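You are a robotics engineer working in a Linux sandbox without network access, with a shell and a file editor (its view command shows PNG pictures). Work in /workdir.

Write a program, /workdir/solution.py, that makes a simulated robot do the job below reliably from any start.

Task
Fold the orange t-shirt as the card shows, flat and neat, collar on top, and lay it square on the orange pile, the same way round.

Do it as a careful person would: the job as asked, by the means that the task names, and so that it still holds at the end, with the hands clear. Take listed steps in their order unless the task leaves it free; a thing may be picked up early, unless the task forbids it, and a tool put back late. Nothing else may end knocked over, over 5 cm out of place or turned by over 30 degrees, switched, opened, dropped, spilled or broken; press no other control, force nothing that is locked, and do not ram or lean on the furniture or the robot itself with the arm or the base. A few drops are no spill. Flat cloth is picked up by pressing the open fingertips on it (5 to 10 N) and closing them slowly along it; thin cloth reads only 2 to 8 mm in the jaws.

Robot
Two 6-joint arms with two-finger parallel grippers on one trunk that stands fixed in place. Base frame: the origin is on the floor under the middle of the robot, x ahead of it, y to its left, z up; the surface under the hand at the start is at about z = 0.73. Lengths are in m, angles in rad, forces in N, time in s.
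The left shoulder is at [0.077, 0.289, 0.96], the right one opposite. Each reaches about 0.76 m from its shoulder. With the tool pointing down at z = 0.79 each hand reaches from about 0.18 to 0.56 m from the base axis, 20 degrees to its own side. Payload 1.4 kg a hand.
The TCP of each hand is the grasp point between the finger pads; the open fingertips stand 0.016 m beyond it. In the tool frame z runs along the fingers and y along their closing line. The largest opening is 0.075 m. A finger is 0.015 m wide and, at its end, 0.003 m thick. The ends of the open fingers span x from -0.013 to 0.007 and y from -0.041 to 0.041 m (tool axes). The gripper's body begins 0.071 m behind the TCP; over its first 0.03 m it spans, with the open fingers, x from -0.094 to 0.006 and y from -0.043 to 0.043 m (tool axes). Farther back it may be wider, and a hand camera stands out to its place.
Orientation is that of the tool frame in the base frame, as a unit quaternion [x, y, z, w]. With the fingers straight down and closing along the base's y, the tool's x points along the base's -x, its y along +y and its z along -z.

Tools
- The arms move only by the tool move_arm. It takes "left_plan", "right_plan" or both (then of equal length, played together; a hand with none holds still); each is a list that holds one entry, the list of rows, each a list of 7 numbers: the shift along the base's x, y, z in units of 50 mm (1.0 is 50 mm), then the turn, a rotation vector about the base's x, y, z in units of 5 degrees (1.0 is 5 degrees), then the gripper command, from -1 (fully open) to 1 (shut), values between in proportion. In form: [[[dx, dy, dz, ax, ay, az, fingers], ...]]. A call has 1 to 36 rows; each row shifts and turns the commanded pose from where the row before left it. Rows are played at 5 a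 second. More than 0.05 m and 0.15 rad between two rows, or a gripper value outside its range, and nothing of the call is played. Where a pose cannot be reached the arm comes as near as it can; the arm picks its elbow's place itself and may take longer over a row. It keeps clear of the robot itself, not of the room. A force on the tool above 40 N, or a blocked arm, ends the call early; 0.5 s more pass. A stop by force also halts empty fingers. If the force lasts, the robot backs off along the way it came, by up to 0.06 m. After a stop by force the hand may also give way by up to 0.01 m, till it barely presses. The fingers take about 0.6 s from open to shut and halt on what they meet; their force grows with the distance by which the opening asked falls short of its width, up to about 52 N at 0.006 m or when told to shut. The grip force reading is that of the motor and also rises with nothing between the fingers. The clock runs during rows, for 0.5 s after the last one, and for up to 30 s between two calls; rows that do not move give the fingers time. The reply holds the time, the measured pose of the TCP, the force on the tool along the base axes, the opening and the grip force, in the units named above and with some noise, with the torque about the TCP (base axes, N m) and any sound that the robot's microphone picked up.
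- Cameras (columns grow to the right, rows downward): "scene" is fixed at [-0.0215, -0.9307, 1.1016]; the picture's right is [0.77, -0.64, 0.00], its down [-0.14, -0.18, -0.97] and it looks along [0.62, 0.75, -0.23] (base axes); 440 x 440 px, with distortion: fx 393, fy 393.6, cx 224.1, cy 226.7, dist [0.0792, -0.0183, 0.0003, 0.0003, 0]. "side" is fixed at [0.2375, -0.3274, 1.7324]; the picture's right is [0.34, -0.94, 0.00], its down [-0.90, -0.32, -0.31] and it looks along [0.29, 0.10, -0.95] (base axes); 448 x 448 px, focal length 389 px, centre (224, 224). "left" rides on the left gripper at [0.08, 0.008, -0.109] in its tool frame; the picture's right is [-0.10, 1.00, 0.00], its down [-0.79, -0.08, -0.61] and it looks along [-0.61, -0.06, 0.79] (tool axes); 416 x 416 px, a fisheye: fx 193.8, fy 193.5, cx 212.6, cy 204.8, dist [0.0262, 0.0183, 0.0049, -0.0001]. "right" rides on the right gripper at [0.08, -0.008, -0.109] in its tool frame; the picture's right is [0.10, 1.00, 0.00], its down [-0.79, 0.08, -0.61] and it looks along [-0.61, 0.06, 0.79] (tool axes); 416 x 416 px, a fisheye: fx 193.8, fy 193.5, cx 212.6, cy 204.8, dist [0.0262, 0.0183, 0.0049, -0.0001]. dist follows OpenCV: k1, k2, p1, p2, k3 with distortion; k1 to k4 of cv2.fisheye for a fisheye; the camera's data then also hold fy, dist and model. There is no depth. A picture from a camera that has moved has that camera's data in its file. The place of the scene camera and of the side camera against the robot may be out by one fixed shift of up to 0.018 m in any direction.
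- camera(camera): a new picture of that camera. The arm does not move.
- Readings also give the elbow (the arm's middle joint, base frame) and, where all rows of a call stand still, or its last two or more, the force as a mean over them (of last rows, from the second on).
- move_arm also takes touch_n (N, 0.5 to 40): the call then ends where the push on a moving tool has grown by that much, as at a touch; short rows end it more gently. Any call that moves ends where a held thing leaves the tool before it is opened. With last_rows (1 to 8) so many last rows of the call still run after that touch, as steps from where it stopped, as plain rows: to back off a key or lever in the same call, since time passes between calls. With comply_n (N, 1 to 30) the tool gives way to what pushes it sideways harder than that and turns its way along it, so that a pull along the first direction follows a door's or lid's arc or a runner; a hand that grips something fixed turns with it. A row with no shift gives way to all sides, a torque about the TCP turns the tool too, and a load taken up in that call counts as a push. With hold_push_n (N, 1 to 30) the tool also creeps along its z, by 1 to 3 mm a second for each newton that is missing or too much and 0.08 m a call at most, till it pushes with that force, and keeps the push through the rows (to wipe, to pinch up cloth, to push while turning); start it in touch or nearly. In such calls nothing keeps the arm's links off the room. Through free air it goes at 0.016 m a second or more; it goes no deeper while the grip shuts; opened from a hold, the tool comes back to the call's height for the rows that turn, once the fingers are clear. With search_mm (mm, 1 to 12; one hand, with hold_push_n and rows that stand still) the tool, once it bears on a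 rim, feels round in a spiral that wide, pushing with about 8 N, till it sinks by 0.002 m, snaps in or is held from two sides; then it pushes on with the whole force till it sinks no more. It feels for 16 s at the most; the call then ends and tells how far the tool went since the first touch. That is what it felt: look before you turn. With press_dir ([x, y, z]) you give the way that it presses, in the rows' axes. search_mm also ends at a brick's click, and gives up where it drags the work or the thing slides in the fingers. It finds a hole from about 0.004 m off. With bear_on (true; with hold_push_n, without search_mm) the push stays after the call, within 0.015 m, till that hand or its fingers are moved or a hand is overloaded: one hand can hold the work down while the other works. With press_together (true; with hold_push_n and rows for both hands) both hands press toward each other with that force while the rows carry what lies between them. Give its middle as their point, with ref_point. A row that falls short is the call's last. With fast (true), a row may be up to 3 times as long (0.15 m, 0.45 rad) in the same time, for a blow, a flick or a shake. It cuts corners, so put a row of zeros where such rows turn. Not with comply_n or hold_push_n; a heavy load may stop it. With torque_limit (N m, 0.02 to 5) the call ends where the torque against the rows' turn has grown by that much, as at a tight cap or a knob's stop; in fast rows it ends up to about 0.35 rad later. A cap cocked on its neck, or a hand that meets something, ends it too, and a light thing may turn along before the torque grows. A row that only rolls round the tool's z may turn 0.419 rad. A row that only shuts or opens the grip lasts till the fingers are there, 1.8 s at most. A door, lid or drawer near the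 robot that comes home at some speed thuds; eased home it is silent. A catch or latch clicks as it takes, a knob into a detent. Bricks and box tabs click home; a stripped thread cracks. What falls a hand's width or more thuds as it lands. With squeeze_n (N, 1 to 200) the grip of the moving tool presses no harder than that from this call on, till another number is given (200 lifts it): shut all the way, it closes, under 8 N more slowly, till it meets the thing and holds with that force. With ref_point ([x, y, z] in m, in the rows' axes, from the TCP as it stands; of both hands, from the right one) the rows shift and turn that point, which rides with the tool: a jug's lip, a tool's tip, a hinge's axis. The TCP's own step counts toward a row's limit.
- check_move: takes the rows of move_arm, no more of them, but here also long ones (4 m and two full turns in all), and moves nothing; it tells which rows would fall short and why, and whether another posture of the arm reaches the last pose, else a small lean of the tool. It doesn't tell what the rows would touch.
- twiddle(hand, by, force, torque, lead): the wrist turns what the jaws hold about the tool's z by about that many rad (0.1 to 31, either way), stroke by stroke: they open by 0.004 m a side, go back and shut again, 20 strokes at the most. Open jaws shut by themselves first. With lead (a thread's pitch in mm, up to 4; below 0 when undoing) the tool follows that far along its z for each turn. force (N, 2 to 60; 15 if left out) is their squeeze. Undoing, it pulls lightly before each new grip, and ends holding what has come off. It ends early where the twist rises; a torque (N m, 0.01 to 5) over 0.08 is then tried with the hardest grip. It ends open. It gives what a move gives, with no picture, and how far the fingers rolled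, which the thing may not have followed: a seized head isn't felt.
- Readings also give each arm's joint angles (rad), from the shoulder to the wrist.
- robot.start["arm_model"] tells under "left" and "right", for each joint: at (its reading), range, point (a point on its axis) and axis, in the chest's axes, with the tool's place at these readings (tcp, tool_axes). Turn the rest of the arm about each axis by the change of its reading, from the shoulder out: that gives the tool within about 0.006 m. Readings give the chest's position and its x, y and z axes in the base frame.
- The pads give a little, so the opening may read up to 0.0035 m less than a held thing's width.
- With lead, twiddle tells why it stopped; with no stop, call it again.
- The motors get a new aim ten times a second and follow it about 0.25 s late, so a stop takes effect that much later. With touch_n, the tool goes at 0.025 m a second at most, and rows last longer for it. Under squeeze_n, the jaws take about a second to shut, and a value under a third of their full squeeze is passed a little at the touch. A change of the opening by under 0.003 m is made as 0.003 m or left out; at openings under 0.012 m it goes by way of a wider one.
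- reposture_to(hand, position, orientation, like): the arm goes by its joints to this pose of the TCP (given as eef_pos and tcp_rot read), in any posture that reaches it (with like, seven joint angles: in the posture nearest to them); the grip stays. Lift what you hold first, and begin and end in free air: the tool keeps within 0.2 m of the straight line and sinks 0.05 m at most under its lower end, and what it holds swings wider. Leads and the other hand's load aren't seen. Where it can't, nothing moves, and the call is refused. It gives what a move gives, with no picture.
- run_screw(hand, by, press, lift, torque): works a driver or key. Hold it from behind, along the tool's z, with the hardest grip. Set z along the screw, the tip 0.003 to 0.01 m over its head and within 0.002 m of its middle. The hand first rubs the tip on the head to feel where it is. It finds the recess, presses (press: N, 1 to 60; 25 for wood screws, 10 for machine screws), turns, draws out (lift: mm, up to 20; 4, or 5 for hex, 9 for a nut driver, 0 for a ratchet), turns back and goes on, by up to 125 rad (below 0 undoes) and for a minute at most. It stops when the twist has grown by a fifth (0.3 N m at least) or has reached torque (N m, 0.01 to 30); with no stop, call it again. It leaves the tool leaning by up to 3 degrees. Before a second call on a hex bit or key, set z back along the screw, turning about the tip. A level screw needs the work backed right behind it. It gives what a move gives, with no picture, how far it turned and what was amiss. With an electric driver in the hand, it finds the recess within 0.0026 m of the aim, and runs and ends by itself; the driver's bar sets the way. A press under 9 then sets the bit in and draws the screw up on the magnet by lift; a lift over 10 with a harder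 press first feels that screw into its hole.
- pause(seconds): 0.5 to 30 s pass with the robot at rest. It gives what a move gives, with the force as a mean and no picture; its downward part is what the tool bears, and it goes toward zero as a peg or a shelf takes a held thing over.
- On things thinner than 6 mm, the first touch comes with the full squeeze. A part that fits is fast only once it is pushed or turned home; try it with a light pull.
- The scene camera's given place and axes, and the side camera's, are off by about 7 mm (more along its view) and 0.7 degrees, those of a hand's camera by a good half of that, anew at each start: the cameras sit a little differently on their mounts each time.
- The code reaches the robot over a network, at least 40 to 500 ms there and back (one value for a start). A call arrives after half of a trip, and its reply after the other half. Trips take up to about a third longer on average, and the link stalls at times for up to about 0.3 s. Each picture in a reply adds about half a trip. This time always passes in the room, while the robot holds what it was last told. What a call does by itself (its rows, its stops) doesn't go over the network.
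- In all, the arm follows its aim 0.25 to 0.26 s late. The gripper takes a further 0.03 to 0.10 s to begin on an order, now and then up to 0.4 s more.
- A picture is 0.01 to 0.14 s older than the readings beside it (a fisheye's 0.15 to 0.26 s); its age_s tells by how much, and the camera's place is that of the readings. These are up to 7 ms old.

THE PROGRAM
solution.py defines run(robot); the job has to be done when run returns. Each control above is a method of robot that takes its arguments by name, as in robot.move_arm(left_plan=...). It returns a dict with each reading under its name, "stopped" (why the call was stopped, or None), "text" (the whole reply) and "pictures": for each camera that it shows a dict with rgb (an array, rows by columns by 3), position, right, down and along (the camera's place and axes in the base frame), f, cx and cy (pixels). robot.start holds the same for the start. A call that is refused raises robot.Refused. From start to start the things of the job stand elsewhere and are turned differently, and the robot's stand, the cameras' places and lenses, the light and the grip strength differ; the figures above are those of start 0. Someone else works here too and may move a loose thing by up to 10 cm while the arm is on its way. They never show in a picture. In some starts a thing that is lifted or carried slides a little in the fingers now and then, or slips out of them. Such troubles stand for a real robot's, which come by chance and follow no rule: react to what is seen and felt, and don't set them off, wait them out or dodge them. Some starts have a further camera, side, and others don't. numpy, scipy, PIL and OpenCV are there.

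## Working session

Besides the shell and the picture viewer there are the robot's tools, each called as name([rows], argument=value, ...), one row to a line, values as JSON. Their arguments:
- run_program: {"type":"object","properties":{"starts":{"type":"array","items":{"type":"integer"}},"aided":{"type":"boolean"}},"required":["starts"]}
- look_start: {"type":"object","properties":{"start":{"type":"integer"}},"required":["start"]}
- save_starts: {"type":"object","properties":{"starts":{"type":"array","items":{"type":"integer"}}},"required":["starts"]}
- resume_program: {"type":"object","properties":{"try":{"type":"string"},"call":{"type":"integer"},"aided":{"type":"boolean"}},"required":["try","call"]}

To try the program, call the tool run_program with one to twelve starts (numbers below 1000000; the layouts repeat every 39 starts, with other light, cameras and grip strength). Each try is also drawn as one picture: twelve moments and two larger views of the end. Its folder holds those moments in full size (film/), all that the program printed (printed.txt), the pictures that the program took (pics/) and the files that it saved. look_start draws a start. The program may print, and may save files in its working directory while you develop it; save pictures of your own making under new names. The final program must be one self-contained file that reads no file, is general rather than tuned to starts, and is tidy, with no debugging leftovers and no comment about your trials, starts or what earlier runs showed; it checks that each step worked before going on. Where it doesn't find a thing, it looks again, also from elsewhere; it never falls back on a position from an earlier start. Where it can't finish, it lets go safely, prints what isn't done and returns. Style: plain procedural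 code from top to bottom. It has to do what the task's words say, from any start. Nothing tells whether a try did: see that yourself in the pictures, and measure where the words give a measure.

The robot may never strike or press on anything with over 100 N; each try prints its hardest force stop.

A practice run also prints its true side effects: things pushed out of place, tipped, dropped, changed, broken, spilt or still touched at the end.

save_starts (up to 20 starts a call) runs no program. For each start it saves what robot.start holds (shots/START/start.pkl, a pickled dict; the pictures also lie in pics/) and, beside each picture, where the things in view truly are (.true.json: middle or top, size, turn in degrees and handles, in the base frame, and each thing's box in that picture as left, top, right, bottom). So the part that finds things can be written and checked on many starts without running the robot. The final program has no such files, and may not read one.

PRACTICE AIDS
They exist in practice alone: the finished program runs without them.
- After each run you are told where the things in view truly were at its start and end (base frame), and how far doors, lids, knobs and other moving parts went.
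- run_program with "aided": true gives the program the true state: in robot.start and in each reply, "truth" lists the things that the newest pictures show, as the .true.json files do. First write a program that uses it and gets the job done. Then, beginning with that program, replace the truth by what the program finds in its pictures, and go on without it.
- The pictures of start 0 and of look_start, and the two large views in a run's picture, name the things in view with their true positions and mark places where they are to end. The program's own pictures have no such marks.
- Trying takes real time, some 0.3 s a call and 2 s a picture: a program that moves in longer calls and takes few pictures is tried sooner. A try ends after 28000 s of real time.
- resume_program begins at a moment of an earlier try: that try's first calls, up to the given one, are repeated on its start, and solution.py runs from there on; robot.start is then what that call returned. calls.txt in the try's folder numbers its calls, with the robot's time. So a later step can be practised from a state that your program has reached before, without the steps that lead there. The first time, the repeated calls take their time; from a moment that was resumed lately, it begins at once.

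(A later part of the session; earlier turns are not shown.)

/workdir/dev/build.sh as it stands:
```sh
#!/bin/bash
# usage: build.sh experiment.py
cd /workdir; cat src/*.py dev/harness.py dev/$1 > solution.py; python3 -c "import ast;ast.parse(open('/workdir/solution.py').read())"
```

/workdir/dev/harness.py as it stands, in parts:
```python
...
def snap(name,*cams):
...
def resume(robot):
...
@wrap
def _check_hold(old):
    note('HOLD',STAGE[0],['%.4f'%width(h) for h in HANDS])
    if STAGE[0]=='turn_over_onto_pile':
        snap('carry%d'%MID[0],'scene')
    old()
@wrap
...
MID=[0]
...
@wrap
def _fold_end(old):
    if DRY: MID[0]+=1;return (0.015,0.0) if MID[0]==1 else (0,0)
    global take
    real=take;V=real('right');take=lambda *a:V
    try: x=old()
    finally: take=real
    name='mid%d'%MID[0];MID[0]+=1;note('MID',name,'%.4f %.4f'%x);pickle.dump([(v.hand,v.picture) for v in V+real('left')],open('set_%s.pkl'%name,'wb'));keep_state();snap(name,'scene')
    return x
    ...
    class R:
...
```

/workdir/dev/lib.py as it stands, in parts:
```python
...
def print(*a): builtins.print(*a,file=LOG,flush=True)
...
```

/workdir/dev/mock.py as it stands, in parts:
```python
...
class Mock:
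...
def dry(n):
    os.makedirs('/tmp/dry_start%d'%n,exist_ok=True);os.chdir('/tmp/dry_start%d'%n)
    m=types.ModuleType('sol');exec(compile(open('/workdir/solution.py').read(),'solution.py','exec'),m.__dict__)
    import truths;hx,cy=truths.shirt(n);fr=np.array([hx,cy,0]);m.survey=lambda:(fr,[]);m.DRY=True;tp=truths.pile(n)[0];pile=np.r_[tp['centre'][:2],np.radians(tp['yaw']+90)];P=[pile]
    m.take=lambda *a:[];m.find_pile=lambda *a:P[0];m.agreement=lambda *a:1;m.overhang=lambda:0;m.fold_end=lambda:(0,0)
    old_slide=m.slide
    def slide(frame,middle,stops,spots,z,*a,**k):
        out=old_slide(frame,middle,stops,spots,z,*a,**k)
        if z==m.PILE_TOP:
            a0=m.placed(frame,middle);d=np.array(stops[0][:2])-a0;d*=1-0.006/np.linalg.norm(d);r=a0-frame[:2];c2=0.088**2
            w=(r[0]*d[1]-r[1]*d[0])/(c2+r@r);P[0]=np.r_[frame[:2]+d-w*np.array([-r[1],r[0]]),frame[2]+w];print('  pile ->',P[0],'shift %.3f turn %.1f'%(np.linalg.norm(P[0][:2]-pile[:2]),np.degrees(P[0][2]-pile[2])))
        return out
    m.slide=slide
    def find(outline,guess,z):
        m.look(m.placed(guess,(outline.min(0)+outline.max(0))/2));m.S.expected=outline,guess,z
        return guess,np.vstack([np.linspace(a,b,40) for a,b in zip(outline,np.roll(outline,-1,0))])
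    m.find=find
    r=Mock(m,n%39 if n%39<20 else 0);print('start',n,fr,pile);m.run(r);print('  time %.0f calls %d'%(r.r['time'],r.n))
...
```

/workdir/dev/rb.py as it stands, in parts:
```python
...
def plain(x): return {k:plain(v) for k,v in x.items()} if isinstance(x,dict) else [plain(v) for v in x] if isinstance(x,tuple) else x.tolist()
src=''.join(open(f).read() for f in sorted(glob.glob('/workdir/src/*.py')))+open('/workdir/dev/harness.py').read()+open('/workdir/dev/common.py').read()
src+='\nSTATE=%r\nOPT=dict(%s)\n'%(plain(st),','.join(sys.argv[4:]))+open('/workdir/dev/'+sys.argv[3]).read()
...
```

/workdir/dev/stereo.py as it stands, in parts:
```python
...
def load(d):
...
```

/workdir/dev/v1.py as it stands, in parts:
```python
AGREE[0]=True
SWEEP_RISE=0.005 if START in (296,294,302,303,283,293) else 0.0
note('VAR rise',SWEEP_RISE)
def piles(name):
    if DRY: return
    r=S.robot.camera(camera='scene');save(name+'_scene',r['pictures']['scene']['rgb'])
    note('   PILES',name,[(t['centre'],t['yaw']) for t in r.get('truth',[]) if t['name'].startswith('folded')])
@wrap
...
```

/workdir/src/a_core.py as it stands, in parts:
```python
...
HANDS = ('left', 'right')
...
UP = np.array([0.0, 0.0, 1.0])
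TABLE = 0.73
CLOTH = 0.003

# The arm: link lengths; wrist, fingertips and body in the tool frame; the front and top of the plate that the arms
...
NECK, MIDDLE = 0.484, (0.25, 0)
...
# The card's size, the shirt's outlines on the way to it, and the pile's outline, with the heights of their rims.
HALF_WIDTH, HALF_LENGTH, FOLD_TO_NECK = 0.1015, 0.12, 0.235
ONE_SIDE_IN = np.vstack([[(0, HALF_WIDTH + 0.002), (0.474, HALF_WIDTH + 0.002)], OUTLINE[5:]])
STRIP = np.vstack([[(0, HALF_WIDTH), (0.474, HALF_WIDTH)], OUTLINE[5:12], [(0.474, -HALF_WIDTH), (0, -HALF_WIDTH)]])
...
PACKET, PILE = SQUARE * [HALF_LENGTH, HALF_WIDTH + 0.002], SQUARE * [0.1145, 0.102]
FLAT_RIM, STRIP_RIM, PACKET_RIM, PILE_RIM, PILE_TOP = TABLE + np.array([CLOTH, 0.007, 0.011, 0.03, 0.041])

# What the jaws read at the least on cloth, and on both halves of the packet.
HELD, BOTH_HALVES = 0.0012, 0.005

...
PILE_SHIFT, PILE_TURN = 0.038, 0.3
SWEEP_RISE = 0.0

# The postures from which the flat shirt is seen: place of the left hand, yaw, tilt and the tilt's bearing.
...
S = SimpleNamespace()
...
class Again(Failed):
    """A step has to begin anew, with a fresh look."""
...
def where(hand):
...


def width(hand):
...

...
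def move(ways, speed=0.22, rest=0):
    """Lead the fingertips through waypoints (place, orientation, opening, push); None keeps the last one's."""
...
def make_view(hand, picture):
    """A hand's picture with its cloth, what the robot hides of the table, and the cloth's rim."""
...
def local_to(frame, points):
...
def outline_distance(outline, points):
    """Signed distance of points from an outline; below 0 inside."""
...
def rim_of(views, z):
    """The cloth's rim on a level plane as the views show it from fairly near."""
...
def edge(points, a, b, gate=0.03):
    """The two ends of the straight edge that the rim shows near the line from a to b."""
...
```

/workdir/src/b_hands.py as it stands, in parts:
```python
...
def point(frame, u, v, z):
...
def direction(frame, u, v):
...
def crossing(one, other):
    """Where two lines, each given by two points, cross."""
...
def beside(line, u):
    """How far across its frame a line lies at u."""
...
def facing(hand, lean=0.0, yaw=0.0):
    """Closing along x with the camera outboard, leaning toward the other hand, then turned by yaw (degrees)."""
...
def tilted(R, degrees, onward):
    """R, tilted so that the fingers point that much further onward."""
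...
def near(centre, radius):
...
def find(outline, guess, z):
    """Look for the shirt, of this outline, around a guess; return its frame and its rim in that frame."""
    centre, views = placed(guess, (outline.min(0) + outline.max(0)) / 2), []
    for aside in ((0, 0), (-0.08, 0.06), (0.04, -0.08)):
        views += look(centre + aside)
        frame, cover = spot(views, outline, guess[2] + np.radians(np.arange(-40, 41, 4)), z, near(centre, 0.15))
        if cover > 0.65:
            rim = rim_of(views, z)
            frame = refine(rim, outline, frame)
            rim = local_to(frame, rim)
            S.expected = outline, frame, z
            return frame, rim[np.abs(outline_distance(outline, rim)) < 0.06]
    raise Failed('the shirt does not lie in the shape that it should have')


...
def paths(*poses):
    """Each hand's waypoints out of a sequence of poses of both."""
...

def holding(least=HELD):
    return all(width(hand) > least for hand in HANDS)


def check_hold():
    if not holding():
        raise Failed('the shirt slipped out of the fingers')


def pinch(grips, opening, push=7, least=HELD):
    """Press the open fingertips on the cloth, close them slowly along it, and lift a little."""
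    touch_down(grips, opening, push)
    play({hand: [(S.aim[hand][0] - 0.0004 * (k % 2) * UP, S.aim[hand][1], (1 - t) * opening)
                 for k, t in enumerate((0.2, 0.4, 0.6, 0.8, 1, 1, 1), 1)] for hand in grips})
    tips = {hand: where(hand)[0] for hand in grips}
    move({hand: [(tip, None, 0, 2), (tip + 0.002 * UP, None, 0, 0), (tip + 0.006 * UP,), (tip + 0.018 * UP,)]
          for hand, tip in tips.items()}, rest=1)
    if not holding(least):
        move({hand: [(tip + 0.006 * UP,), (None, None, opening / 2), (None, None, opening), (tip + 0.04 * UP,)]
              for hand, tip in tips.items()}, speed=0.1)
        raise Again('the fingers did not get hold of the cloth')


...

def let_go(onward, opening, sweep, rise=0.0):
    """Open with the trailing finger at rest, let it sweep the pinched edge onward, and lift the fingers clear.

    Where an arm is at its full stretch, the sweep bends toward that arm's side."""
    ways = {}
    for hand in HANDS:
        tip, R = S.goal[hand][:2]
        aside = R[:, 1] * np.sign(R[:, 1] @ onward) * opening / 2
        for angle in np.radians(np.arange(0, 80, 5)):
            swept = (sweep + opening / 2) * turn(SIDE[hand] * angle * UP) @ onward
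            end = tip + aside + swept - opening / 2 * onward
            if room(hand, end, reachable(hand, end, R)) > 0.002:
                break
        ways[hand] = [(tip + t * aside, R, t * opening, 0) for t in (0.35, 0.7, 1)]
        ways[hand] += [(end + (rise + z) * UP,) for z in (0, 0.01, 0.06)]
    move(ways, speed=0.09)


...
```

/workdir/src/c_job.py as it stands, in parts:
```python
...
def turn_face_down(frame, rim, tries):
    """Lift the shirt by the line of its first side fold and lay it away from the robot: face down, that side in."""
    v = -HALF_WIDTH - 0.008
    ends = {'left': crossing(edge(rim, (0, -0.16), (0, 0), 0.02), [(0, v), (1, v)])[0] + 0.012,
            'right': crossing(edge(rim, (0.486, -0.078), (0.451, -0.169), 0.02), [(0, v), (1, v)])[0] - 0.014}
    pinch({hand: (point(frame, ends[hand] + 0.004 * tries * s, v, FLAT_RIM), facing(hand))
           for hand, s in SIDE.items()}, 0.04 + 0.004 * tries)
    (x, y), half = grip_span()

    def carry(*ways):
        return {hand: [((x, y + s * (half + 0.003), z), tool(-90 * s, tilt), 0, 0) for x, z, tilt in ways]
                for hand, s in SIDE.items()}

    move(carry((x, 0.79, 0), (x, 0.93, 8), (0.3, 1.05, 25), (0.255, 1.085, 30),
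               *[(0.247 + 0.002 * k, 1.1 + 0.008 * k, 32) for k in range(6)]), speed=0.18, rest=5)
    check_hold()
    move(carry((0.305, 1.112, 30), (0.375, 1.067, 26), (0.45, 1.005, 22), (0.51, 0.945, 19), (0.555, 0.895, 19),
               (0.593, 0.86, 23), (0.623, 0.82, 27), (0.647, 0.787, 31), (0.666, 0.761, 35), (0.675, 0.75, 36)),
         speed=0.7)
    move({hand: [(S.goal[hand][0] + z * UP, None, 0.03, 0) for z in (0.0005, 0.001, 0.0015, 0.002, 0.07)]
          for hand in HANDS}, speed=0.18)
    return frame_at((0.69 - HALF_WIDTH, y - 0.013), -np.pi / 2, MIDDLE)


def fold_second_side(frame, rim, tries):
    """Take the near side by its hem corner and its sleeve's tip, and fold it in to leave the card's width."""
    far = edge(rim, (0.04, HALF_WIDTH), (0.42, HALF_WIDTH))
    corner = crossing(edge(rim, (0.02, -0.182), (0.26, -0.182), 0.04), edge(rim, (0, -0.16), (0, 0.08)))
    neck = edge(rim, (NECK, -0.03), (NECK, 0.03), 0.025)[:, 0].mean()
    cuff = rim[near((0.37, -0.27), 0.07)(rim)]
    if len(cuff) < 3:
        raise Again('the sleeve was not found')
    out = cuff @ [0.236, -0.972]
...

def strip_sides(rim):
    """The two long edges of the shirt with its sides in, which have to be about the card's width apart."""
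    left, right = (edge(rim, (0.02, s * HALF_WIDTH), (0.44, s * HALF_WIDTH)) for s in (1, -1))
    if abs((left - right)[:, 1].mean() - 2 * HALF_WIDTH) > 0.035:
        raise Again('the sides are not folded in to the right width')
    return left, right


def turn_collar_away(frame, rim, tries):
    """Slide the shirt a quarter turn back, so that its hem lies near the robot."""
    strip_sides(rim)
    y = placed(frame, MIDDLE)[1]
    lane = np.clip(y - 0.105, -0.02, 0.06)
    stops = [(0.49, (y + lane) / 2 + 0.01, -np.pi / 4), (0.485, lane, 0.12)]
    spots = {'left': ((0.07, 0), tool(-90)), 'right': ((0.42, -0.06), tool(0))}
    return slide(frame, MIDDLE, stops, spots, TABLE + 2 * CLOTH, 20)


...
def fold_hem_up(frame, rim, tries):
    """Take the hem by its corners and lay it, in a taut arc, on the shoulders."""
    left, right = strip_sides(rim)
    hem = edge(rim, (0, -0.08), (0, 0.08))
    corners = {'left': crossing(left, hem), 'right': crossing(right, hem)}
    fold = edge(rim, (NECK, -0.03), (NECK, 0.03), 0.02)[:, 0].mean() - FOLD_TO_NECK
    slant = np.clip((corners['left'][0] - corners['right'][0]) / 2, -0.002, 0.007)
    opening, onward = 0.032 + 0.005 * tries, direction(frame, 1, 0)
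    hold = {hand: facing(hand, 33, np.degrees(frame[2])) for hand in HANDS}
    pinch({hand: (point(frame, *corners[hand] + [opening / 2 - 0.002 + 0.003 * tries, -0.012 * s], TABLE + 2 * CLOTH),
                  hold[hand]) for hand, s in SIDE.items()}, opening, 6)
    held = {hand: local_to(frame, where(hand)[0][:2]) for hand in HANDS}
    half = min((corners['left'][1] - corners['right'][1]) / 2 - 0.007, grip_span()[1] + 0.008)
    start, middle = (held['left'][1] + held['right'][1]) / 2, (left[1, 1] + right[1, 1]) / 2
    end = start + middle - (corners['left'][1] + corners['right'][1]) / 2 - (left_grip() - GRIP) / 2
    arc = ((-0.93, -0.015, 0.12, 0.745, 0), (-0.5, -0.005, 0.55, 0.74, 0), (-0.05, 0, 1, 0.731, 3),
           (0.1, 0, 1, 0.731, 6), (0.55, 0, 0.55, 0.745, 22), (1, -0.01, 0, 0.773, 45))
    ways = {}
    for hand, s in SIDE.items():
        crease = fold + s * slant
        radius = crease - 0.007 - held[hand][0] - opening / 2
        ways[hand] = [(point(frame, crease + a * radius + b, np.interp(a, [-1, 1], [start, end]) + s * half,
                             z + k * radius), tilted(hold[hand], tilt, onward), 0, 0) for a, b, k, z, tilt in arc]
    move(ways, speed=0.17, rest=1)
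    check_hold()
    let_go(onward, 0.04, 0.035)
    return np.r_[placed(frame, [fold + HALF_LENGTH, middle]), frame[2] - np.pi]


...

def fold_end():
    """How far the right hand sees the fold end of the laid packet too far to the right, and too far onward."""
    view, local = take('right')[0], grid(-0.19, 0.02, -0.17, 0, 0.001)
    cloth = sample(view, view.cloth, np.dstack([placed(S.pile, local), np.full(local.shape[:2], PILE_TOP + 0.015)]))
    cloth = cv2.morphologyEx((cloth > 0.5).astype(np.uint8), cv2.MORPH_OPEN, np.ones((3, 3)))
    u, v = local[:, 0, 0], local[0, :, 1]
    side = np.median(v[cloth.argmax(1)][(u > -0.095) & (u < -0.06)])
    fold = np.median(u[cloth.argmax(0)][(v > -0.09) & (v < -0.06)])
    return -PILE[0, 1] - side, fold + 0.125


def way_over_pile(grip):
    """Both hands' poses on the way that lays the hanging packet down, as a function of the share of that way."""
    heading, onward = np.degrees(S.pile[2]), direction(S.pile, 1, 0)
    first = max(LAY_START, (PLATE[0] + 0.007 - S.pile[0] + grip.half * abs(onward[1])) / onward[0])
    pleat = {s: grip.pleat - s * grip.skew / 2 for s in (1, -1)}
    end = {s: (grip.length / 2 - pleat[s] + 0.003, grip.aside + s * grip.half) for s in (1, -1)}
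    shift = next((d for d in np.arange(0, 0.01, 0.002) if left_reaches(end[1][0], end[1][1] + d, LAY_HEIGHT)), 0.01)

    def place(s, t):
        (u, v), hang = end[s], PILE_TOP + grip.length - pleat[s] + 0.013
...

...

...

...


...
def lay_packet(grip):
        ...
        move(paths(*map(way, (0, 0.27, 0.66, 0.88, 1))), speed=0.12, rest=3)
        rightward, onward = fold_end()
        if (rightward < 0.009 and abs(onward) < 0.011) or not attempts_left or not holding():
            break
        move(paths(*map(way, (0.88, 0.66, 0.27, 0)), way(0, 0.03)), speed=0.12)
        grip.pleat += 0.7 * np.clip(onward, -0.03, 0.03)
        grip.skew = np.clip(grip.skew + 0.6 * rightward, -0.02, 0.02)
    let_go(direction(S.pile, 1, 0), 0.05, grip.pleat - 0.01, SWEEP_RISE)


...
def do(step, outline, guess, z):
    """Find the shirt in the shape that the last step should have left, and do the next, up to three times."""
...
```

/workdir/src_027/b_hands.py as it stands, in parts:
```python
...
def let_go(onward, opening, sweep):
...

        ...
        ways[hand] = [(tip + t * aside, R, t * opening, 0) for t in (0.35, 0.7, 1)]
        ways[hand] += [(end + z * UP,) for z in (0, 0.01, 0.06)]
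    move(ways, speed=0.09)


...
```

View /tmp/a.png

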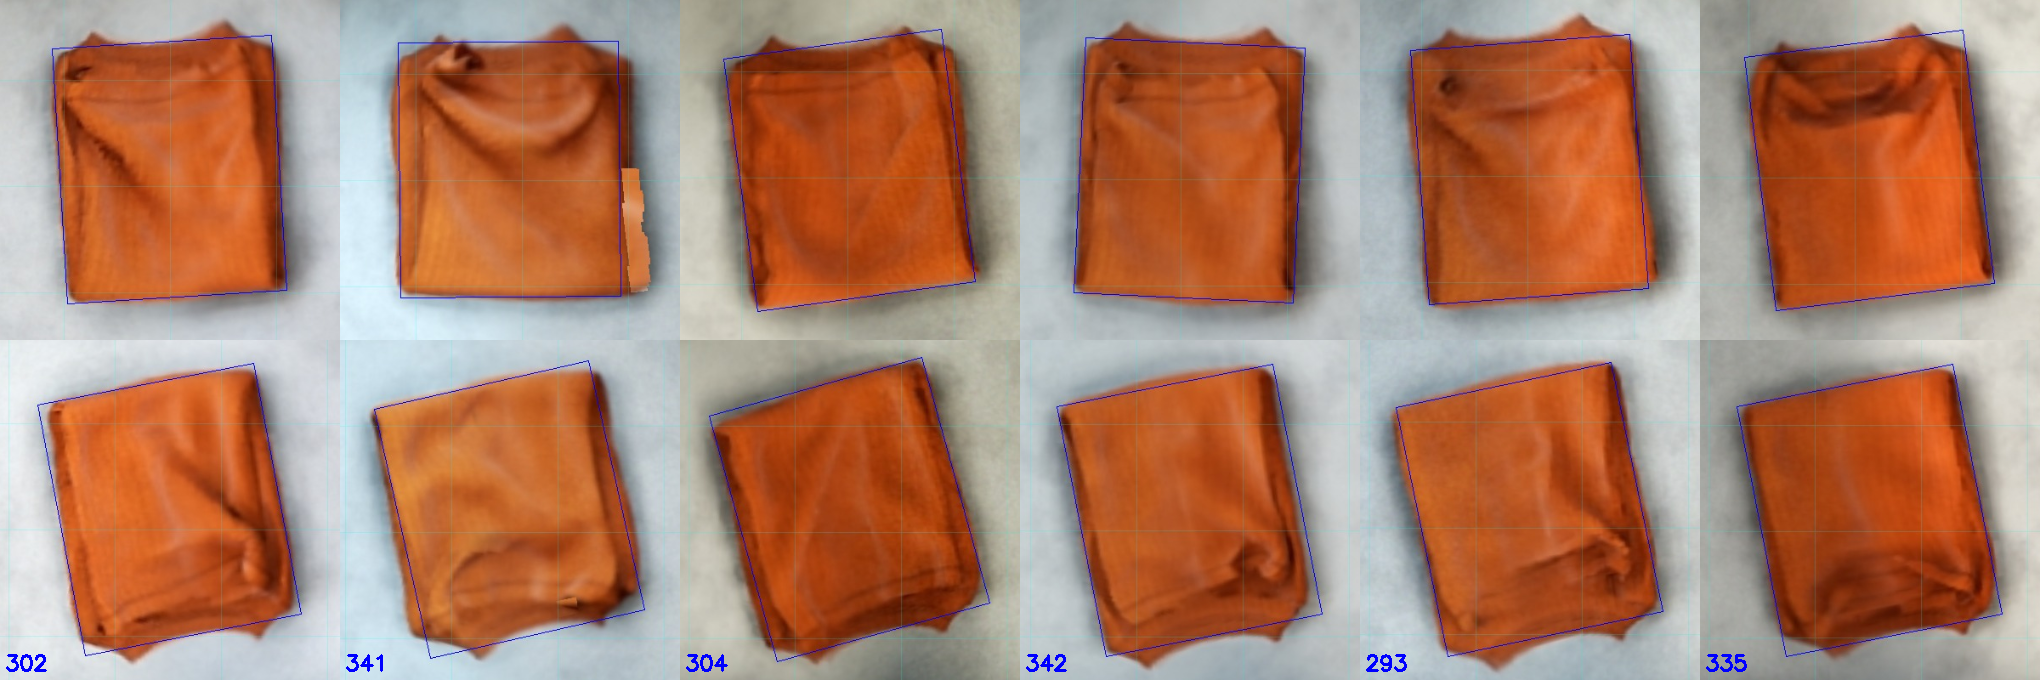

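```bash
cd /workdir; cat dev/fin.py; cat > dev/len.py <<'E'
import sys,re,glob,numpy as np
rows=[]
for run in sys.argv[1:]:
  for d in sorted(glob.glob(f'/workdir/runs/{run}_start*')):
    T={};P=None;pin=None
    for l in open(d+'/log.txt'):
        if l.startswith('   truth'): t=eval(l[8:]);T[t['snap']]=t
        if l.startswith('SEE round'): fr=np.array(re.findall(r'\[([^\]]*)\]',l)[1].split(),float)
        if l.startswith('PINCH turn_over'): pin=re.findall(r'0\.\d+',l)
        if l.startswith('   pile end2'): P=l
    if 'end2' not in T or 'round' not in T or not P: continue
    def loc(p,f): c,s=np.cos(f[2]),np.sin(f[2]);q=np.array(p)[...,:2]-f[:2];return 1e3*np.stack([q[...,0]*c+q[...,1]*s,-q[...,0]*s+q[...,1]*c],-1)
    t=T['round'];hem=loc(t['own_corners'][:2],fr)[:,0];neck=loc(t['neck'],fr)[0];c=np.sort(loc(t['corners'],fr)[:,0])
    x=np.array(re.findall(r'-?\d+\.\d+',P),float);pf=np.r_[x[:2],np.radians(x[3]+90)]
    e=T['end2'];h2=loc(e['own_corners'][:2],pf)[:,0];n2=loc(e['neck'],pf)[0];c2=np.sort(loc(e['corners'],pf)[:,0]);cen=loc(e['centre'],pf)
    rows.append([*(hem-neck),c[3]-neck,*[1e3*float(p) for p in pin],n2-c2[0],n2,c2[0],h2.max()-n2,*cen])
    print(run,d.split('start')[1],' '.join('%5.0f'%v if i not in(3,4) else '%4.1f'%v for i,v in enumerate(rows[-1])))
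print('hemL hemR len | pinL pinR | len neck fold hem-neck cu cv');R=np.array(rows);print(R.mean(0).round(1),'\n',R.std(0).round(1))
E
python3 dev/len.py 026 028
```

```text
"""fin.py RUN [snap]: final corners in the pile's frame, sorted: fold left/right, far left/right"""
import sys;sys.path.insert(0,'/workdir/dev')
from tl import *
def quad(t,fr):
    C=np.array(local(fr,t['corners'],0.771));return [C[np.argmax(C[:,0]*a+C[:,1]*b)] for a,b in((-1,1),(-1,-1),(1,1),(1,-1))]
if __name__=='__main__':
  for run in sys.argv[1].split(','):
    for d in order.runs(run):
        n=int(d.split('start')[1]);T=load(d);tp=truths.pile(n)[0];p0=np.r_[tp['centre'][:2],np.radians(tp['yaw']+90)]
        log=open(d+'/log.txt').read();w=re.findall(r"PINCH turn_over_onto_pile \['(.*)', '(.*)'\]",log)
        for k in sys.argv[2:] or ['end2']:
            t=T.get(k)
            if not t: print(n,var(d),'-');continue
            fr=t.get('pile',p0);q=quad(t,fr);nk=local(fr,t['neck'],0.771)[0];own=np.array(local(fr,t['own_corners'],0.771))
            print('%3d %-5s fold u %4d %4d v %4d %4d | far u %4d %4d v %4d %4d | neck %4d %3d %3d | top %2d | hem u %4d %4d z %3d | yaw %3d'%(n,k,q[0][0],q[1][0],q[0][1],q[1][1],q[2][0],q[3][0],q[2][1],q[3][1],*nk,round(t['top_z']*1000-771),own[0,0],own[1,0],own[:,2].min(),np.degrees(p0[2])),*( ['%.1f'%(1000*float(x)) for x in w[-1]] if w else []),'A%d'%log.count('AGAIN'),'S%d'%log.count('\nSTOP'),var(d))
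026 236    34    29   246  6.8  7.6   232    99  -133   -14   -24     2
026 238    36    46   242  7.4  6.5   242   106  -136   -13   -19    -2
026 239    29    27   239  7.6  7.9   226   102  -124   -12   -20    -4
026 240    29    24   234  7.8  7.8   227   106  -121    -5   -12    -4
026 241    27    23   239  7.0  6.8   228   104  -124    -5   -15    -1
026 243    30    42   241  7.5  7.7   228    90  -137    -9   -30    -3
026 244    25    15   237  6.6  8.1   225   101  -124     0   -12    11
026 247    15    20   233  6.5  6.3   223   105  -118     3    -8     1
026 248    25    23   239  7.5  7.7   239   115  -124   -14   -13    -2
026 249    16    13   235  7.5  7.8   220    98  -122     1   -18     1
026 251    37    23   237  7.3  7.6   230   108  -122    -5   -11     1
026 252    28    45   242  7.4  6.0   239   101  -138   -15   -24    -5
028 283    25    25   239  8.2  7.0   230   107  -124    -7   -14    -1
028 293    44    46   244  8.2  7.8   235   105  -130   -23   -16     4
028 294    22    20   241  7.9  8.0   228   110  -118    -6    -6     6
028 296    34    27   242  5.9  8.2   224   102  -122    -4   -15    -3
028 301    23    25   241  8.0  7.5   221   101  -120    -3   -15    -4
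028 302    21    26   240  6.5  7.4   221    92  -129    -1   -25    -4
028 304    12    27   236  7.4  8.0   226    86  -139     6   -30    -8
028 333    27    31   235  7.0  7.7   229   106  -123     9    -8    -2
028 335    20    20   238  6.4  7.3   221    94  -126     8   -17     0
028 341    22    23   232  7.0  7.0   219    89  -130     9   -24    -5
028 342    37    38   244  7.5  7.5   234   108  -126   -13   -14    -5
hemL hemR len | pinL pinR | len neck fold hem-neck cu cv
[  26.9   27.8  238.9    7.3    7.4  228.1  101.5 -126.5   -5.   -16.9
   -1.3] 
 [7.6 9.2 3.5 0.6 0.6 6.3 7.  6.3 8.4 6.5 4.2]
```

```bash
cd /workdir; cat dev/off.py | head -30; cat > dev/bulge.py <<'E'
import sys,re;sys.path.insert(0,'/workdir/dev')
from stereo import *
out=[]
for run in sys.argv[1:]:
  for d in sorted(glob.glob(f'/workdir/runs/{run}_start*')):
    if not os.path.exists(d+'/set_sides.pkl'): continue
    m,n=load(d);log=open(d+'/log.txt').read()
    f0=np.array(re.findall(r'SEE flipped guess \[.*\] found \[(.*)\]',log)[-1].split(),float)
    V=[m.make_view(c,p) for c,p in pickle.load(open(d+'/set_flipped.pkl','rb'))];rim=m.local_to(f0,m.rim_of(V,m.FLAT_RIM));rim=rim[np.abs(m.outline_distance(m.ONE_SIDE_IN,rim))<0.06]
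    cuff=rim[m.near((0.37,-0.27),0.07)(rim)];o=cuff@[0.236,-0.972];tip=cuff[o>o.max()-0.003].mean(0);neck=m.edge(rim,(m.NECK,-0.03),(m.NECK,0.03),0.025)[:,0].mean()
    f=np.array(re.findall(r'SEE sides guess \[.*\] found \[(.*)\]',log)[-1].split(),float)
    V=[m.make_view(c,p) for c,p in pickle.load(open(d+'/set_sides.pkl','rb'))];rim=m.local_to(f,m.rim_of(V,m.STRIP_RIM));rim=rim[np.abs(m.outline_distance(m.STRIP,rim))<0.12]
    far=m.edge(rim,(0.02,m.HALF_WIDTH),(0.44,m.HALF_WIDTH));w=np.interp(rim[:,0],far[:,0],far[:,1])-rim[:,1]
    W=[1e3*w[(rim[:,0]>a)&(rim[:,0]<b)].max() for a,b in((0,0.04),(0.1,0.2),(0.2,0.3),(0.3,0.4),(0.4,0.47))]
    out.append(W);print(run,n,'curl %4.0f %4.0f'%tuple(1e3*(np.array([neck-0.101,-0.279])-tip)),'widths',' '.join('%.0f'%x for x in W),'out %.0f'%(1e3*m.outline_distance(m.STRIP,rim).max()))
print(np.median(out,0))
E
python3 dev/bulge.py 025 026 028 | paste - - | column -t
```

```text
"""offline access to the solution's functions"""
import sys,os,glob,pickle,json,types,numpy as np,cv2
np.set_printoptions(precision=4,suppress=True,linewidth=220)
sys.path.insert(0,'/workdir/dev')
def loadsrc(files=None):
    m=types.ModuleType('sol');m.trace=lambda *a:None
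    for f in files or sorted(glob.glob('/workdir/src/*.py')): exec(compile(open(f).read(),f,'exec'),m.__dict__)
    m.trace=lambda *a:None
    return m
def start(i): return pickle.load(open(f'/workdir/shots/{i}/start.pkl','rb'))
def fake(s): return types.SimpleNamespace(start=s)
def pics(run):
    import cam
    out=[]
    for f in sorted(glob.glob(run+'/pics/*.png')):
        n,c=os.path.basename(f)[:-4].split('_');p=cam.load(f);p['position']=np.array(p['position']);out.append((int(n),c,p))
    return outbash: column: command not found
```

```bash
cd /workdir; python3 dev/bulge.py 025 026 028 | paste - -
```

```text
025 195 curl    9   -6 widths 206 199 193 197 207 out 5	025 196 curl   13   -5 widths 195 200 199 205 207 out 3
025 198 curl   12   -4 widths 207 206 202 205 213 out 11	025 203 curl    5   -6 widths 214 212 205 201 205 out 9
025 204 curl    9   -2 widths 212 212 205 210 213 out 9	025 205 curl    6   -6 widths 207 207 204 204 208 out 6
025 206 curl    8   -5 widths 192 200 200 203 207 out 3	025 207 curl   10   -6 widths 209 208 206 203 206 out 5
025 209 curl   23   -7 widths 208 209 206 206 209 out 7	025 210 curl    9   -6 widths 199 206 204 207 212 out 8
025 211 curl    3  -13 widths 195 197 194 196 199 out 1	025 214 curl   13   -6 widths 209 208 204 204 210 out 8
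026 236 curl   11   -7 widths 207 210 208 207 208 out 5	026 238 curl   10   -6 widths 217 218 212 212 215 out 12
026 239 curl   10   -9 widths 197 199 198 196 199 out 1	026 240 curl   23   -5 widths 205 204 200 204 205 out 3
026 241 curl   11   -2 widths 202 201 201 206 210 out 6	026 243 curl   12   -6 widths 208 207 202 207 210 out 8
026 244 curl   -3  -13 widths 200 197 193 191 193 out 3	026 247 curl   23   -6 widths 208 207 204 207 212 out 9
026 248 curl    9   -8 widths 206 207 204 205 206 out 4	026 249 curl    9    1 widths 211 212 209 210 212 out 6
026 251 curl    4  -11 widths 197 201 199 201 205 out 2	026 252 curl   31   -9 widths 203 202 197 199 209 out 7
028 283 curl   10   -5 widths 203 204 200 201 206 out 6	028 293 curl   13   -5 widths 209 209 206 208 213 out 11
028 294 curl   12   -9 widths 204 204 200 205 207 out 4	028 296 curl    9   -4 widths 204 201 200 207 215 out 12
028 301 curl   13   -4 widths 189 197 198 202 207 out 3	028 302 curl    9   -5 widths 201 201 197 204 207 out 4
028 303 curl   25  -12 widths 171 205 257 281 233 out 78	028 304 curl   13    2 widths 206 209 207 214 218 out 13
028 333 curl    2  -18 widths 209 209 202 198 201 out 5	028 335 curl    0  -17 widths 195 196 194 198 202 out 1
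028 341 curl    9  -14 widths 217 217 214 216 221 out 15	028 342 curl    9   -4 widths 208 205 198 198 202 out 3
[205.8516 205.8334 201.9602 204.5276 207.5375]	
```

```bash
cd /workdir; mkdir -p src_028; cp src/*.py src_028/; python3 - <<'E'
def sub(f,pairs):
    s=open(f).read()
    for a,b in pairs:
        assert s.count(a)==1,(f,a,s.count(a));s=s.replace(a,b)
    open(f,'w').write(s)
sub('src/a_core.py',[("SWEEP_RISE = 0.0\n",""),("HELD, BOTH_HALVES = 0.0012, 0.005","HELD, BOTH_HALVES = 0.0006, 0.005"),
 ("0.1015, 0.12, 0.235","0.1015, 0.12, 0.237"),("CLOTH = 0.003\n",""),("np.array([CLOTH, 0.007","np.array([0.003, 0.007")])
sub('src/b_hands.py',[
("""def holding(least=HELD):
    return all(width(hand) > least for hand in HANDS)


def check_hold():
    if not holding():
""","""def holding(hands, least=HELD):
    return all(width(hand) > least for hand in hands)


def check_hold(hands):
    if not holding(hands):
"""),("if not holding(least):","if not holding(grips, least):"),
("def let_go(onward, opening, sweep, rise=0.0):","def let_go(hands, onward, opening, sweep):"),
("""    ways = {}
    for hand in HANDS:
        tip, R = S.goal[hand][:2]""","""    ways = {}
    for hand in hands:
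        tip, R = S.goal[hand][:2]"""),("(end + (rise + z) * UP,)","(end + z * UP,)"),
("np.abs(outline_distance(outline, rim)) < 0.06]","np.abs(outline_distance(outline, rim)) < 0.12]")])
s=open('src/c_job.py').read()
old=s[s.index("def fold_second_side"):s.index("def strip_sides")]
new='''def sleeve_tip(rim):
    """The place to pinch the near sleeve's tip, and how far from there the tip of a flat sleeve would lie."""
    sleeve = rim[(np.abs(rim[:, 0] - 0.37) < 0.08) & (rim[:, 1] < 0)]
    if len(sleeve) < 3:
        raise Again('the sleeve was not found')
    out = sleeve @ [0.236, -0.972]
    tip = sleeve[out > out.max() - 0.003].mean(0)
    neck = edge(rim, (NECK, -0.03), (NECK, 0.03), 0.025)[:, 0].mean()
    return tip + [-0.005, 0.002], [neck - 0.101, -0.279] - tip


def fold_in(frame, rim, places, tries):
    """Pinch the near side at each hand's place, draw it out by a spread, and lay it over to leave the card's width."""
    far = edge(rim, (0.04, HALF_WIDTH), (0.42, HALF_WIDTH))
    opening, onward = 0.034 + 0.004 * tries, direction(frame, 0, 1)
    hold = {hand: facing(hand, 0, np.degrees(frame[2]) + 90) for hand in places}
    pinch({hand: (point(frame, u, v + opening / 2 + 0.003 * tries, FLAT_RIM), hold[hand])
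           for hand, ((u, v), _) in places.items()}, opening)
    ways = {}
    for hand, (_, spread) in places.items():
        tilt, top = (25, 0.747) if hand == 'left' else (37, 0.753)
        held = local_to(frame, where(hand)[0][:2])
        u, v = held + spread
        fold = beside(far, held[0]) - 2 * HALF_WIDTH - 0.002
        radius = fold - v - opening / 2
        arc = ((-0.6, -0.004, 0.42, 0.742, 0), (0, 0.004, 0.92, 0.74, 0.2), (0.55, -0.002, 0.5, 0.75, 0.6),
               (1, -0.014, 0, top + 0.006, 1), (1, -0.012, 0, top, 1))
        ways[hand] = [(point(frame, held[0], held[1] + 0.004, 0.754), None, 0, 0)]
        ways[hand] += [(point(frame, u, fold + a * radius + b, z + k * radius), tilted(hold[hand], t * tilt, onward))
                       for a, b, k, z, t in arc]
    move(ways, speed=0.14, rest=1)
    check_hold(places)
    let_go(places, onward, 0.05, 0.045)


def fold_second_side(frame, rim, tries):
    """Take the near side by its hem corner and its sleeve's tip, and fold it in."""
    corner = crossing(edge(rim, (0.02, -0.182), (0.26, -0.182), 0.04), edge(rim, (0, -0.16), (0, 0.08)))
    tip, curl = sleeve_tip(rim)
    fold_in(frame, rim, {'left': (corner + [0.013, 0], 0),
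                         'right': (tip, np.clip(curl, [-0.015, -0.008], [0.015, 0.008]))}, tries)
    return frame


'''
s=s.replace(old,new);open('src/c_job.py','w').write(s)
sub('src/c_job.py',[
('''    """Slide the shirt a quarter turn back, so that its hem lies near the robot."""
    strip_sides(rim)
''','''    """Slide the shirt a quarter turn back, so that its hem lies near the robot. The sleeve has to lie inside first."""
    tip, curl = sleeve_tip(rim)
    if tip[1] < -HALF_WIDTH - 0.025:
        fold_in(frame, rim, {'right': (tip, curl)}, tries)
        raise Again('the sleeve did not stay folded in')
    strip_sides(rim)
'''),
("""speed=0.18, rest=5)
    check_hold()""","""speed=0.18, rest=5)
    check_hold(HANDS)"""),
("""    check_hold()
    let_go(onward, 0.04, 0.035)""","""    check_hold(HANDS)
    let_go(HANDS, onward, 0.04, 0.035)"""),
("""        check_hold()
        move(paths(*map(way, (0, 0.27""","""        check_hold(HANDS)
        move(paths(*map(way, (0, 0.27"""),
("not attempts_left or not holding():","not attempts_left or not holding(HANDS):"),
("let_go(direction(S.pile, 1, 0), 0.05, grip.pleat - 0.01, SWEEP_RISE)","let_go(HANDS, direction(S.pile, 1, 0), 0.05, grip.pleat - 0.01)"),
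("slide(frame, MIDDLE, stops, spots, TABLE + 2 * CLOTH, 20)","slide(frame, MIDDLE, stops, spots, TWO_LAYERS, 20)"),
("""    pinch({hand: (point(frame, *corners[hand] + [opening / 2 - 0.002 + 0.003 * tries, -0.012 * s], TABLE + 2 * CLOTH),
""","""    pinch({hand: (point(frame, *corners[hand] + [opening / 2 - 0.002 + 0.003 * tries, -0.012 * s], TWO_LAYERS),
"""),
("def fold_end():","def fold_end(length):"),("fold + 0.125","fold + length / 2 + 0.002"),("= fold_end()","= fold_end(grip.length)"),
("pleat[s] + 0.003, grip.aside","pleat[s] + 0.005, grip.aside"),
("grip.pleat += 0.7 * np.clip(onward, -0.03, 0.03)","grip.pleat += 0.7 * np.clip(onward - rightward / 2, -0.03, 0.03)"),
])
sub('src/a_core.py',[("TABLE = 0.73\n","TABLE = 0.73\nTWO_LAYERS = TABLE + 0.006\n")])
s=open('dev/harness.py').read()
s=s.replace("def _check_hold(old):","def _check_hold(old,*a):").replace("""        snap('carry%d'%MID[0],'scene')
    old()""","""        snap('carry%d'%MID[0],'scene')
    old(*a)""").replace("def _fold_end(old):","def _fold_end(old,*a):").replace("try: x=old()\n    finally: take=real","try: x=old(*a)\n    finally: take=real")
open('dev/harness.py','w').write(s)
s=open('dev/mock.py').read().replace("m.fold_end=lambda:(0,0)","m.fold_end=lambda *a:(0,0)");open('dev/mock.py','w').write(s)
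s=open('dev/v1.py').read();s=s[s.index('def piles'):];open('dev/v1.py','w').write('AGREE[0]=True\n'+s)
E
cat dev/r1.py | head -20; cat dev/st.py; grep -n "move_arm" runs/028_start303/calls.txt | awk '$2>95 && $2<104'; cat > /tmp/t.py <<'E'
import sys,re;sys.path.insert(0,'/workdir/dev')
from stereo import *
for run in ('025','026','028'):
  for d in sorted(glob.glob(f'/workdir/runs/{run}_start*')):
    m,n=load(d);log=open(d+'/log.txt').read();o=[]
    for name,O,z in(('flipped',m.ONE_SIDE_IN,m.FLAT_RIM),('sides',m.STRIP,m.STRIP_RIM)):
        f=np.array(re.findall(r'SEE %s guess \[.*\] found \[(.*)\]'%name,log)[-1].split(),float)
        V=[m.make_view(c,p) for c,p in pickle.load(open(d+'/set_%s.pkl'%name,'rb'))];rim=m.local_to(f,m.rim_of(V,z));rim=rim[np.abs(m.outline_distance(O,rim))<0.12]
        t,c=m.sleeve_tip(rim);o+=[*(1e3*c if name=='flipped' else 1e3*t).round()]
    print(n,*map(int,o),end=' | ')
E
python3 /tmp/t.py
```

```text
def close_views(name,c):
    V=[]
    for dx,dy,z in((-0.12,0.10,0.87),(-0.02,0.10,0.86),(-0.02,0.10,0.93)):
        W={}
        for h,s in SIDE.items():
            tip=np.array([c[0]+dx,c[1]+s*dy,z]);W[h]=[raised(h),(tip,facing(h,20) if dy>0.15 else turn([0,-np.radians(15),0])@facing(h,10,s*40),WIDEST)]
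        move(W,rest=3);V+=take(*HANDS)
    return V
def keep(name,V,frame,z0):
    pickle.dump({'views':[(v.hand,v.picture) for v in V],'frame':frame,'z0':z0,'S':{k:getattr(S,k) for k in('error','mount','base','middle')}},open('st_%s.pkl'%name,'wb'))
def run(robot):
    pile=resume(robot);o=SimpleNamespace(**{**dict(inb=0.017,ten=0.003,wH=0.036,sw=0.03,eH=-0.006,LEN=0.245,mode=0,zE=0.768,lean=33,out=0.002,tine=0,tE=45,diag=0,dE=0,H=0.28),**OPT});note('VAR',OPT)
    HW=0.1015;O=folded(-HW,HW);LEN=o.LEN
    V=take(*HANDS);f,cover,pts=locate(V,O,np.array([0.235,where('left')[0][1]-0.19,0]),0.737);pts=local_to(f,pts)
    El,Er,Hm,Nk=line(pts,(0.02,HW),(0.44,HW)),line(pts,(0.02,-HW),(0.44,-HW)),line(pts,(0,-0.08),(0,0.08)),line(pts,(0.485,-0.03),(0.485,0.03),0.02)
    yaw=np.degrees(f[2]);C={'left':crossing(El,Hm),'right':crossing(Er,Hm)};neck=Nk[:,0].mean();wH=o.wH
    out=at_height(spin2(f[2])@[1,0],0)
    R0={h:facing(h,o.lean,yaw) for h in HANDS}
    k=grab('H',{h:(at_height(placed(f,C[h]+[o.out+wH/2,-s*o.inb]),0.736),facing(h,o.lean,yaw-s*o.diag)) for h,s in SIDE.items()},wH,out,6)
    G={h:local_to(f,where(h)[0][:2]) for h in HANDS};note('G',G,C)
"""st.py size files... : stereo of kept sets"""
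import sys;sys.path.insert(0,'/workdir/dev')
from stereo import *
from multiprocessing import Pool
def one(f):
    k=pickle.load(open(f,'rb'));m=loadsrc();m.begin(fake(start(0)))
    for a,b in k['S'].items(): setattr(m.S,a,b)
    V=[m.make_view(c,p) for c,p in k['views']]
    return np.vstack(draw(*heights(m,V,k['frame'],res=0.0016,win=3.5),k['z0'],f.split('/')[-2].replace('start','')+' '+f.split('st_')[-1][:-4],int(sys.argv[1])))
if __name__=='__main__':
    R=Pool(2).map(one,sys.argv[2:]);c=min(len(R),1800//int(sys.argv[1]));R+=[R[0]*0]*(-len(R)%c)
    cv2.imwrite('/tmp/s.png',np.vstack([np.hstack(R[i:i+c]) for i in range(0,len(R),c)]))
61:61 96.6 s move_arm
62:62 99.4 s move_arm
63:63 102.2 s move_arm
195 9 -6 439 -104 | 196 13 -5 438 -102 | 198 12 -4 440 -110 | 203 5 -6 438 -102 | 204 9 -2 440 -108 | 205 6 -6 434 -104 | 206 8 -5 437 -102 | 207 10 -6 438 -104 | 209 23 -7 437 -106 | 210 9 -6 440 -107 | 211 3 -13 438 -100 | 214 13 -6 440 -106 | 236 11 -7 431 -100 | 238 10 -6 439 -109 | 239 10 -9 434 -97 | 240 23 -5 440 -103 | 241 11 -2 439 -105 | 243 12 -6 438 -107 | 244 -3 -13 439 -102 | 247 23 -6 439 -108 | 248 9 -8 439 -102 | 249 9 1 436 -105 | 251 4 -11 437 -101 | 252 31 -9 436 -105 | 283 10 -5 438 -105 | 293 13 -5 438 -110 | 294 12 -9 434 -103 | 296 9 -4 438 -111 | 301 13 -4 438 -102 | 302 9 -5 439 -103 | 303 25 -12 339 -176 | 304 13 2 441 -112 | 333 2 -18 438 -101 | 335 0 -17 437 -99 | 341 9 -14 440 -114 | 342 9 -4 439 -102 | 
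```

```bash
cd /workdir; cat > dev/mkres.py <<'E'
"""mkres.py RUNDIR time: STATE for a resume after the move that ended at that time"""
import sys,pickle,numpy as np
d=sys.argv[1];s=pickle.load(open(d+'/state.pkl','rb'));R=pickle.load(open(d+'/rec.pkl','rb'))
s['aim']=min(R,key=lambda r:abs(r[1]['time']-float(sys.argv[2])))[0]
def L(x): return {k:L(v) for k,v in x.items()} if isinstance(x,dict) else [L(v) for v in x] if isinstance(x,tuple) else np.round(x,7).tolist()
print('STATE=',L(s))
E
(python3 dev/mkres.py runs/028_start303 99.4; cat dev/v1.py; cat <<'E'
def run(robot):
    resume(robot)
    try:
        frame=do(turn_collar_away,STRIP,np.array([0.6152,0.2914,-1.6109]),STRIP_RIM)
        frame=do(fold_hem_up,STRIP,frame,STRIP_RIM)
        find(PACKET,frame,PACKET_RIM)
    except Failed as e: print(e);snap('failed','scene')
E
) > dev/res.py; dev/build.sh res.py
```

```text
(no output)
```

resume_program(try="028_start303", call=62, aided=true)

```text
start 303: the program crashed; ended at 100 s after 0 calls; force stops 0; side effects: derby tee is still touched; picture: runs/029_start303/film.png
truly, at the start (base frame, m): orange t-shirt middle [0.434, -0.05, 0.732], its own corners (two of the hem, then the upper outer ends) [[0.174, 0.132, 0.732], [0.174, -0.232, 0.733], [0.561, -0.325, 0.733], [0.561, 0.224, 0.733]], the middle of its top edge [0.658, -0.05, 0.732], 100% lying open; folded orange t-shirt middle [0.302, -0.434, 0.761], turned -91.0 degrees; folded orange t-shirt middle [0.299, -0.433, 0.74], turned -94.0 degrees
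truly, at the end (base frame, m): orange t-shirt middle [0.607, 0.041, 0.739], its own corners (two of the hem, then the upper outer ends) [[0.556, 0.284, 0.744], [0.614, 0.295, 0.743], [0.57, -0.095, 0.735], [0.657, -0.083, 0.794]], the middle of its top edge [0.616, -0.176, 0.732], 51% lying open; small green beer bottle middle [0.467, 0.503, 0.8], turned 60.0 degrees; small brown beer bottle middle [0.38, 0.503, 0.8], turned -10.0 degrees; small green beer bottle middle [0.467, 0.589, 0.8], turned 20.0 degrees; small brown beer bottle middle [0.38, 0.589, 0.8], turned -50.0 degrees; folding card middle [0.722, -0.46, 0.863], turned -90.0 degrees; small green beer bottle middle [0.467, 0.675, 0.8], turned -20.0 degrees; small brown beer bottle middle [0.38, 0.675, 0.8], turned -90.0 degrees; caddy floor middle [0.26, 0.585, 0.759], turned -90.0 degrees
Traceback (most recent call last):
  File "solution.py", line 1142, in <module>
    def composite(views,z=TABLE+CLOTH,x=(0.1,0.8),y=(-0.6,0.5),res=0.0015,marks=()):
                                ^^^^^
NameError: name 'CLOTH' is not defined
```

```bash
cd /workdir; sed -i 's/z=TABLE+CLOTH/z=FLAT_RIM/' dev/harness.py; dev/build.sh res.py; python3 -c "
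import runpy,os;os.chdir('/tmp');runpy.run_path('/workdir/solution.py')"
```

```text
(no output)
```

resume_program(try="028_start303", call=62, aided=true)

```text
start 303: the program ran to its end; ended at 131 s after 22 calls; force stops 0; side effects: none; picture: runs/030_start303/film.png
truly, at the start (base frame, m): orange t-shirt middle [0.434, -0.05, 0.732], its own corners (two of the hem, then the upper outer ends) [[0.174, 0.132, 0.732], [0.174, -0.232, 0.733], [0.561, -0.325, 0.733], [0.561, 0.224, 0.733]], the middle of its top edge [0.658, -0.05, 0.732], 100% lying open; folded orange t-shirt middle [0.302, -0.434, 0.761], turned -91.0 degrees; folded orange t-shirt middle [0.299, -0.433, 0.74], turned -94.0 degrees
truly, at the end (base frame, m): orange t-shirt middle [0.613, 0.028, 0.741], its own corners (two of the hem, then the upper outer ends) [[0.607, 0.239, 0.744], [0.615, 0.274, 0.744], [0.595, -0.101, 0.753], [0.659, -0.011, 0.78]], the middle of its top edge [0.596, -0.186, 0.74], 39% lying open; folded orange t-shirt middle [0.302, -0.434, 0.761], turned -91.0 degrees; folding card middle [0.722, -0.46, 0.863], turned -90.0 degrees; folded orange t-shirt middle [0.299, -0.433, 0.74], turned -94.0 degrees; small green beer bottle middle [0.467, 0.503, 0.8], turned 60.0 degrees; small brown beer bottle middle [0.38, 0.503, 0.8], turned -10.0 degrees
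the shirt does not lie in the shape that it should have
```

```bash
cd /workdir; cut -c1-200 runs/030_start303/log.txt; ls runs/030_start303/*.jpg
```

```text
STEP turn_collar_away
  t=102.2 w=36 l [0.4982 0.232  0.9766] err[-2  0  7] F[-5  1 -3] w0.0749 g0 r [ 0.4998 -0.1501  0.9765] err[ 0 -2  6] F[ 0  0 -3] w0.0746 g0 
  spot [ 0.5926  0.2899 -1.5411] cover 0.83
SEE sides guess [ 0.6152  0.2914 -1.6109] found [ 0.585   0.282  -1.5002]
   truth {'centre': [0.597, 0.036, 0.738], 'corners': [[0.505, -0.162, 0.734], [0.707, -0.168, 0.739], [0.68, 0.296, 0.742], [0.524, 0.285, 0.738]], 'top_z': 0.781, 'own_corners': [[0.602, 0.252, 0.74
   pile sides [0.302, -0.434, 0.761] -91.0
  t=105.4 w=52 r [ 0.4921 -0.0989  0.8105] err[-5  2 -3] F[-7 -4 -1] w0.0336 g0 
AGREE turn_collar_away 0.931
  t=107.5 w=61 r [ 0.4952 -0.1018  0.7476] err[-1  0  2] F[0 0 1] w0.0336 g0 
  t=109.2 w=74 r [ 0.4959 -0.1012  0.7371] err[-1  0  4] F[-7 -3 11] w0.0336 g0 
  t=112.5 w=100 r [ 0.5053 -0.0999  0.7369] err[9 1 4] F[-5 -2 10] w0.0022 g60 
  t=114.4 w=118 r [ 0.5041 -0.1006  0.7503] err[-1 -1 -5] F[ 0  0 -2] w0.0022 g60 
PINCH turn_collar_away ['0.0749', '0.0022']
  t=118.8 w=161 r [ 0.6267 -0.0722  0.7561] err[-3  1  3] F[-7 -4  2] w0.0019 g60 
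HOLD turn_collar_away ['0.0749', '0.0019']
  t=121.5 w=182 r [ 0.6955 -0.0707  0.8195] err[ 1 -2 -9] F[-2  0 -2] w0.0497 g0 
  t=124.5 w=189 l [0.4997 0.2235 0.9711] err[0 1 1] F[0 0 1] w0.0749 g0 r [ 0.4998 -0.1587  0.9734] err[ 0 -1  3] F[ 0  0 -1] w0.0746 g0 
  spot [ 0.585   0.2775 -1.4304] cover 0.64
  t=127.1 w=194 l [0.498  0.2873 0.9677] err[-2  5 -2] F[6 0 3] w0.0749 g0 r [ 0.4983 -0.0941  0.968 ] err[-2  3 -2] F[-7 -4 -3] w0.0746 g0 
  spot [ 0.585   0.2775 -1.4304] cover 0.64
  t=130.1 w=200 l [0.4998 0.1409 0.9716] err[ 0 -2  2] F[-7  2 -3] w0.0749 g0 r [ 0.4979 -0.2388  0.9639] err[-2 -1 -6] F[7 1 2] w0.0746 g0 
  spot [ 0.585   0.2775 -1.4304] cover 0.64
   truth {'centre': [0.613, 0.028, 0.741], 'corners': [[0.583, -0.173, 0.741], [0.683, -0.191, 0.739], [0.688, 0.274, 0.742], [0.532, 0.279, 0.74]], 'top_z': 0.784, 'own_corners': [[0.607, 0.239, 0.74
   pile failed [0.302, -0.434, 0.761] -91.0
runs/030_start303/v01_sides.jpg
runs/030_start303/v02_sides_scene.jpg
runs/030_start303/v03_failed_scene.jpg
```

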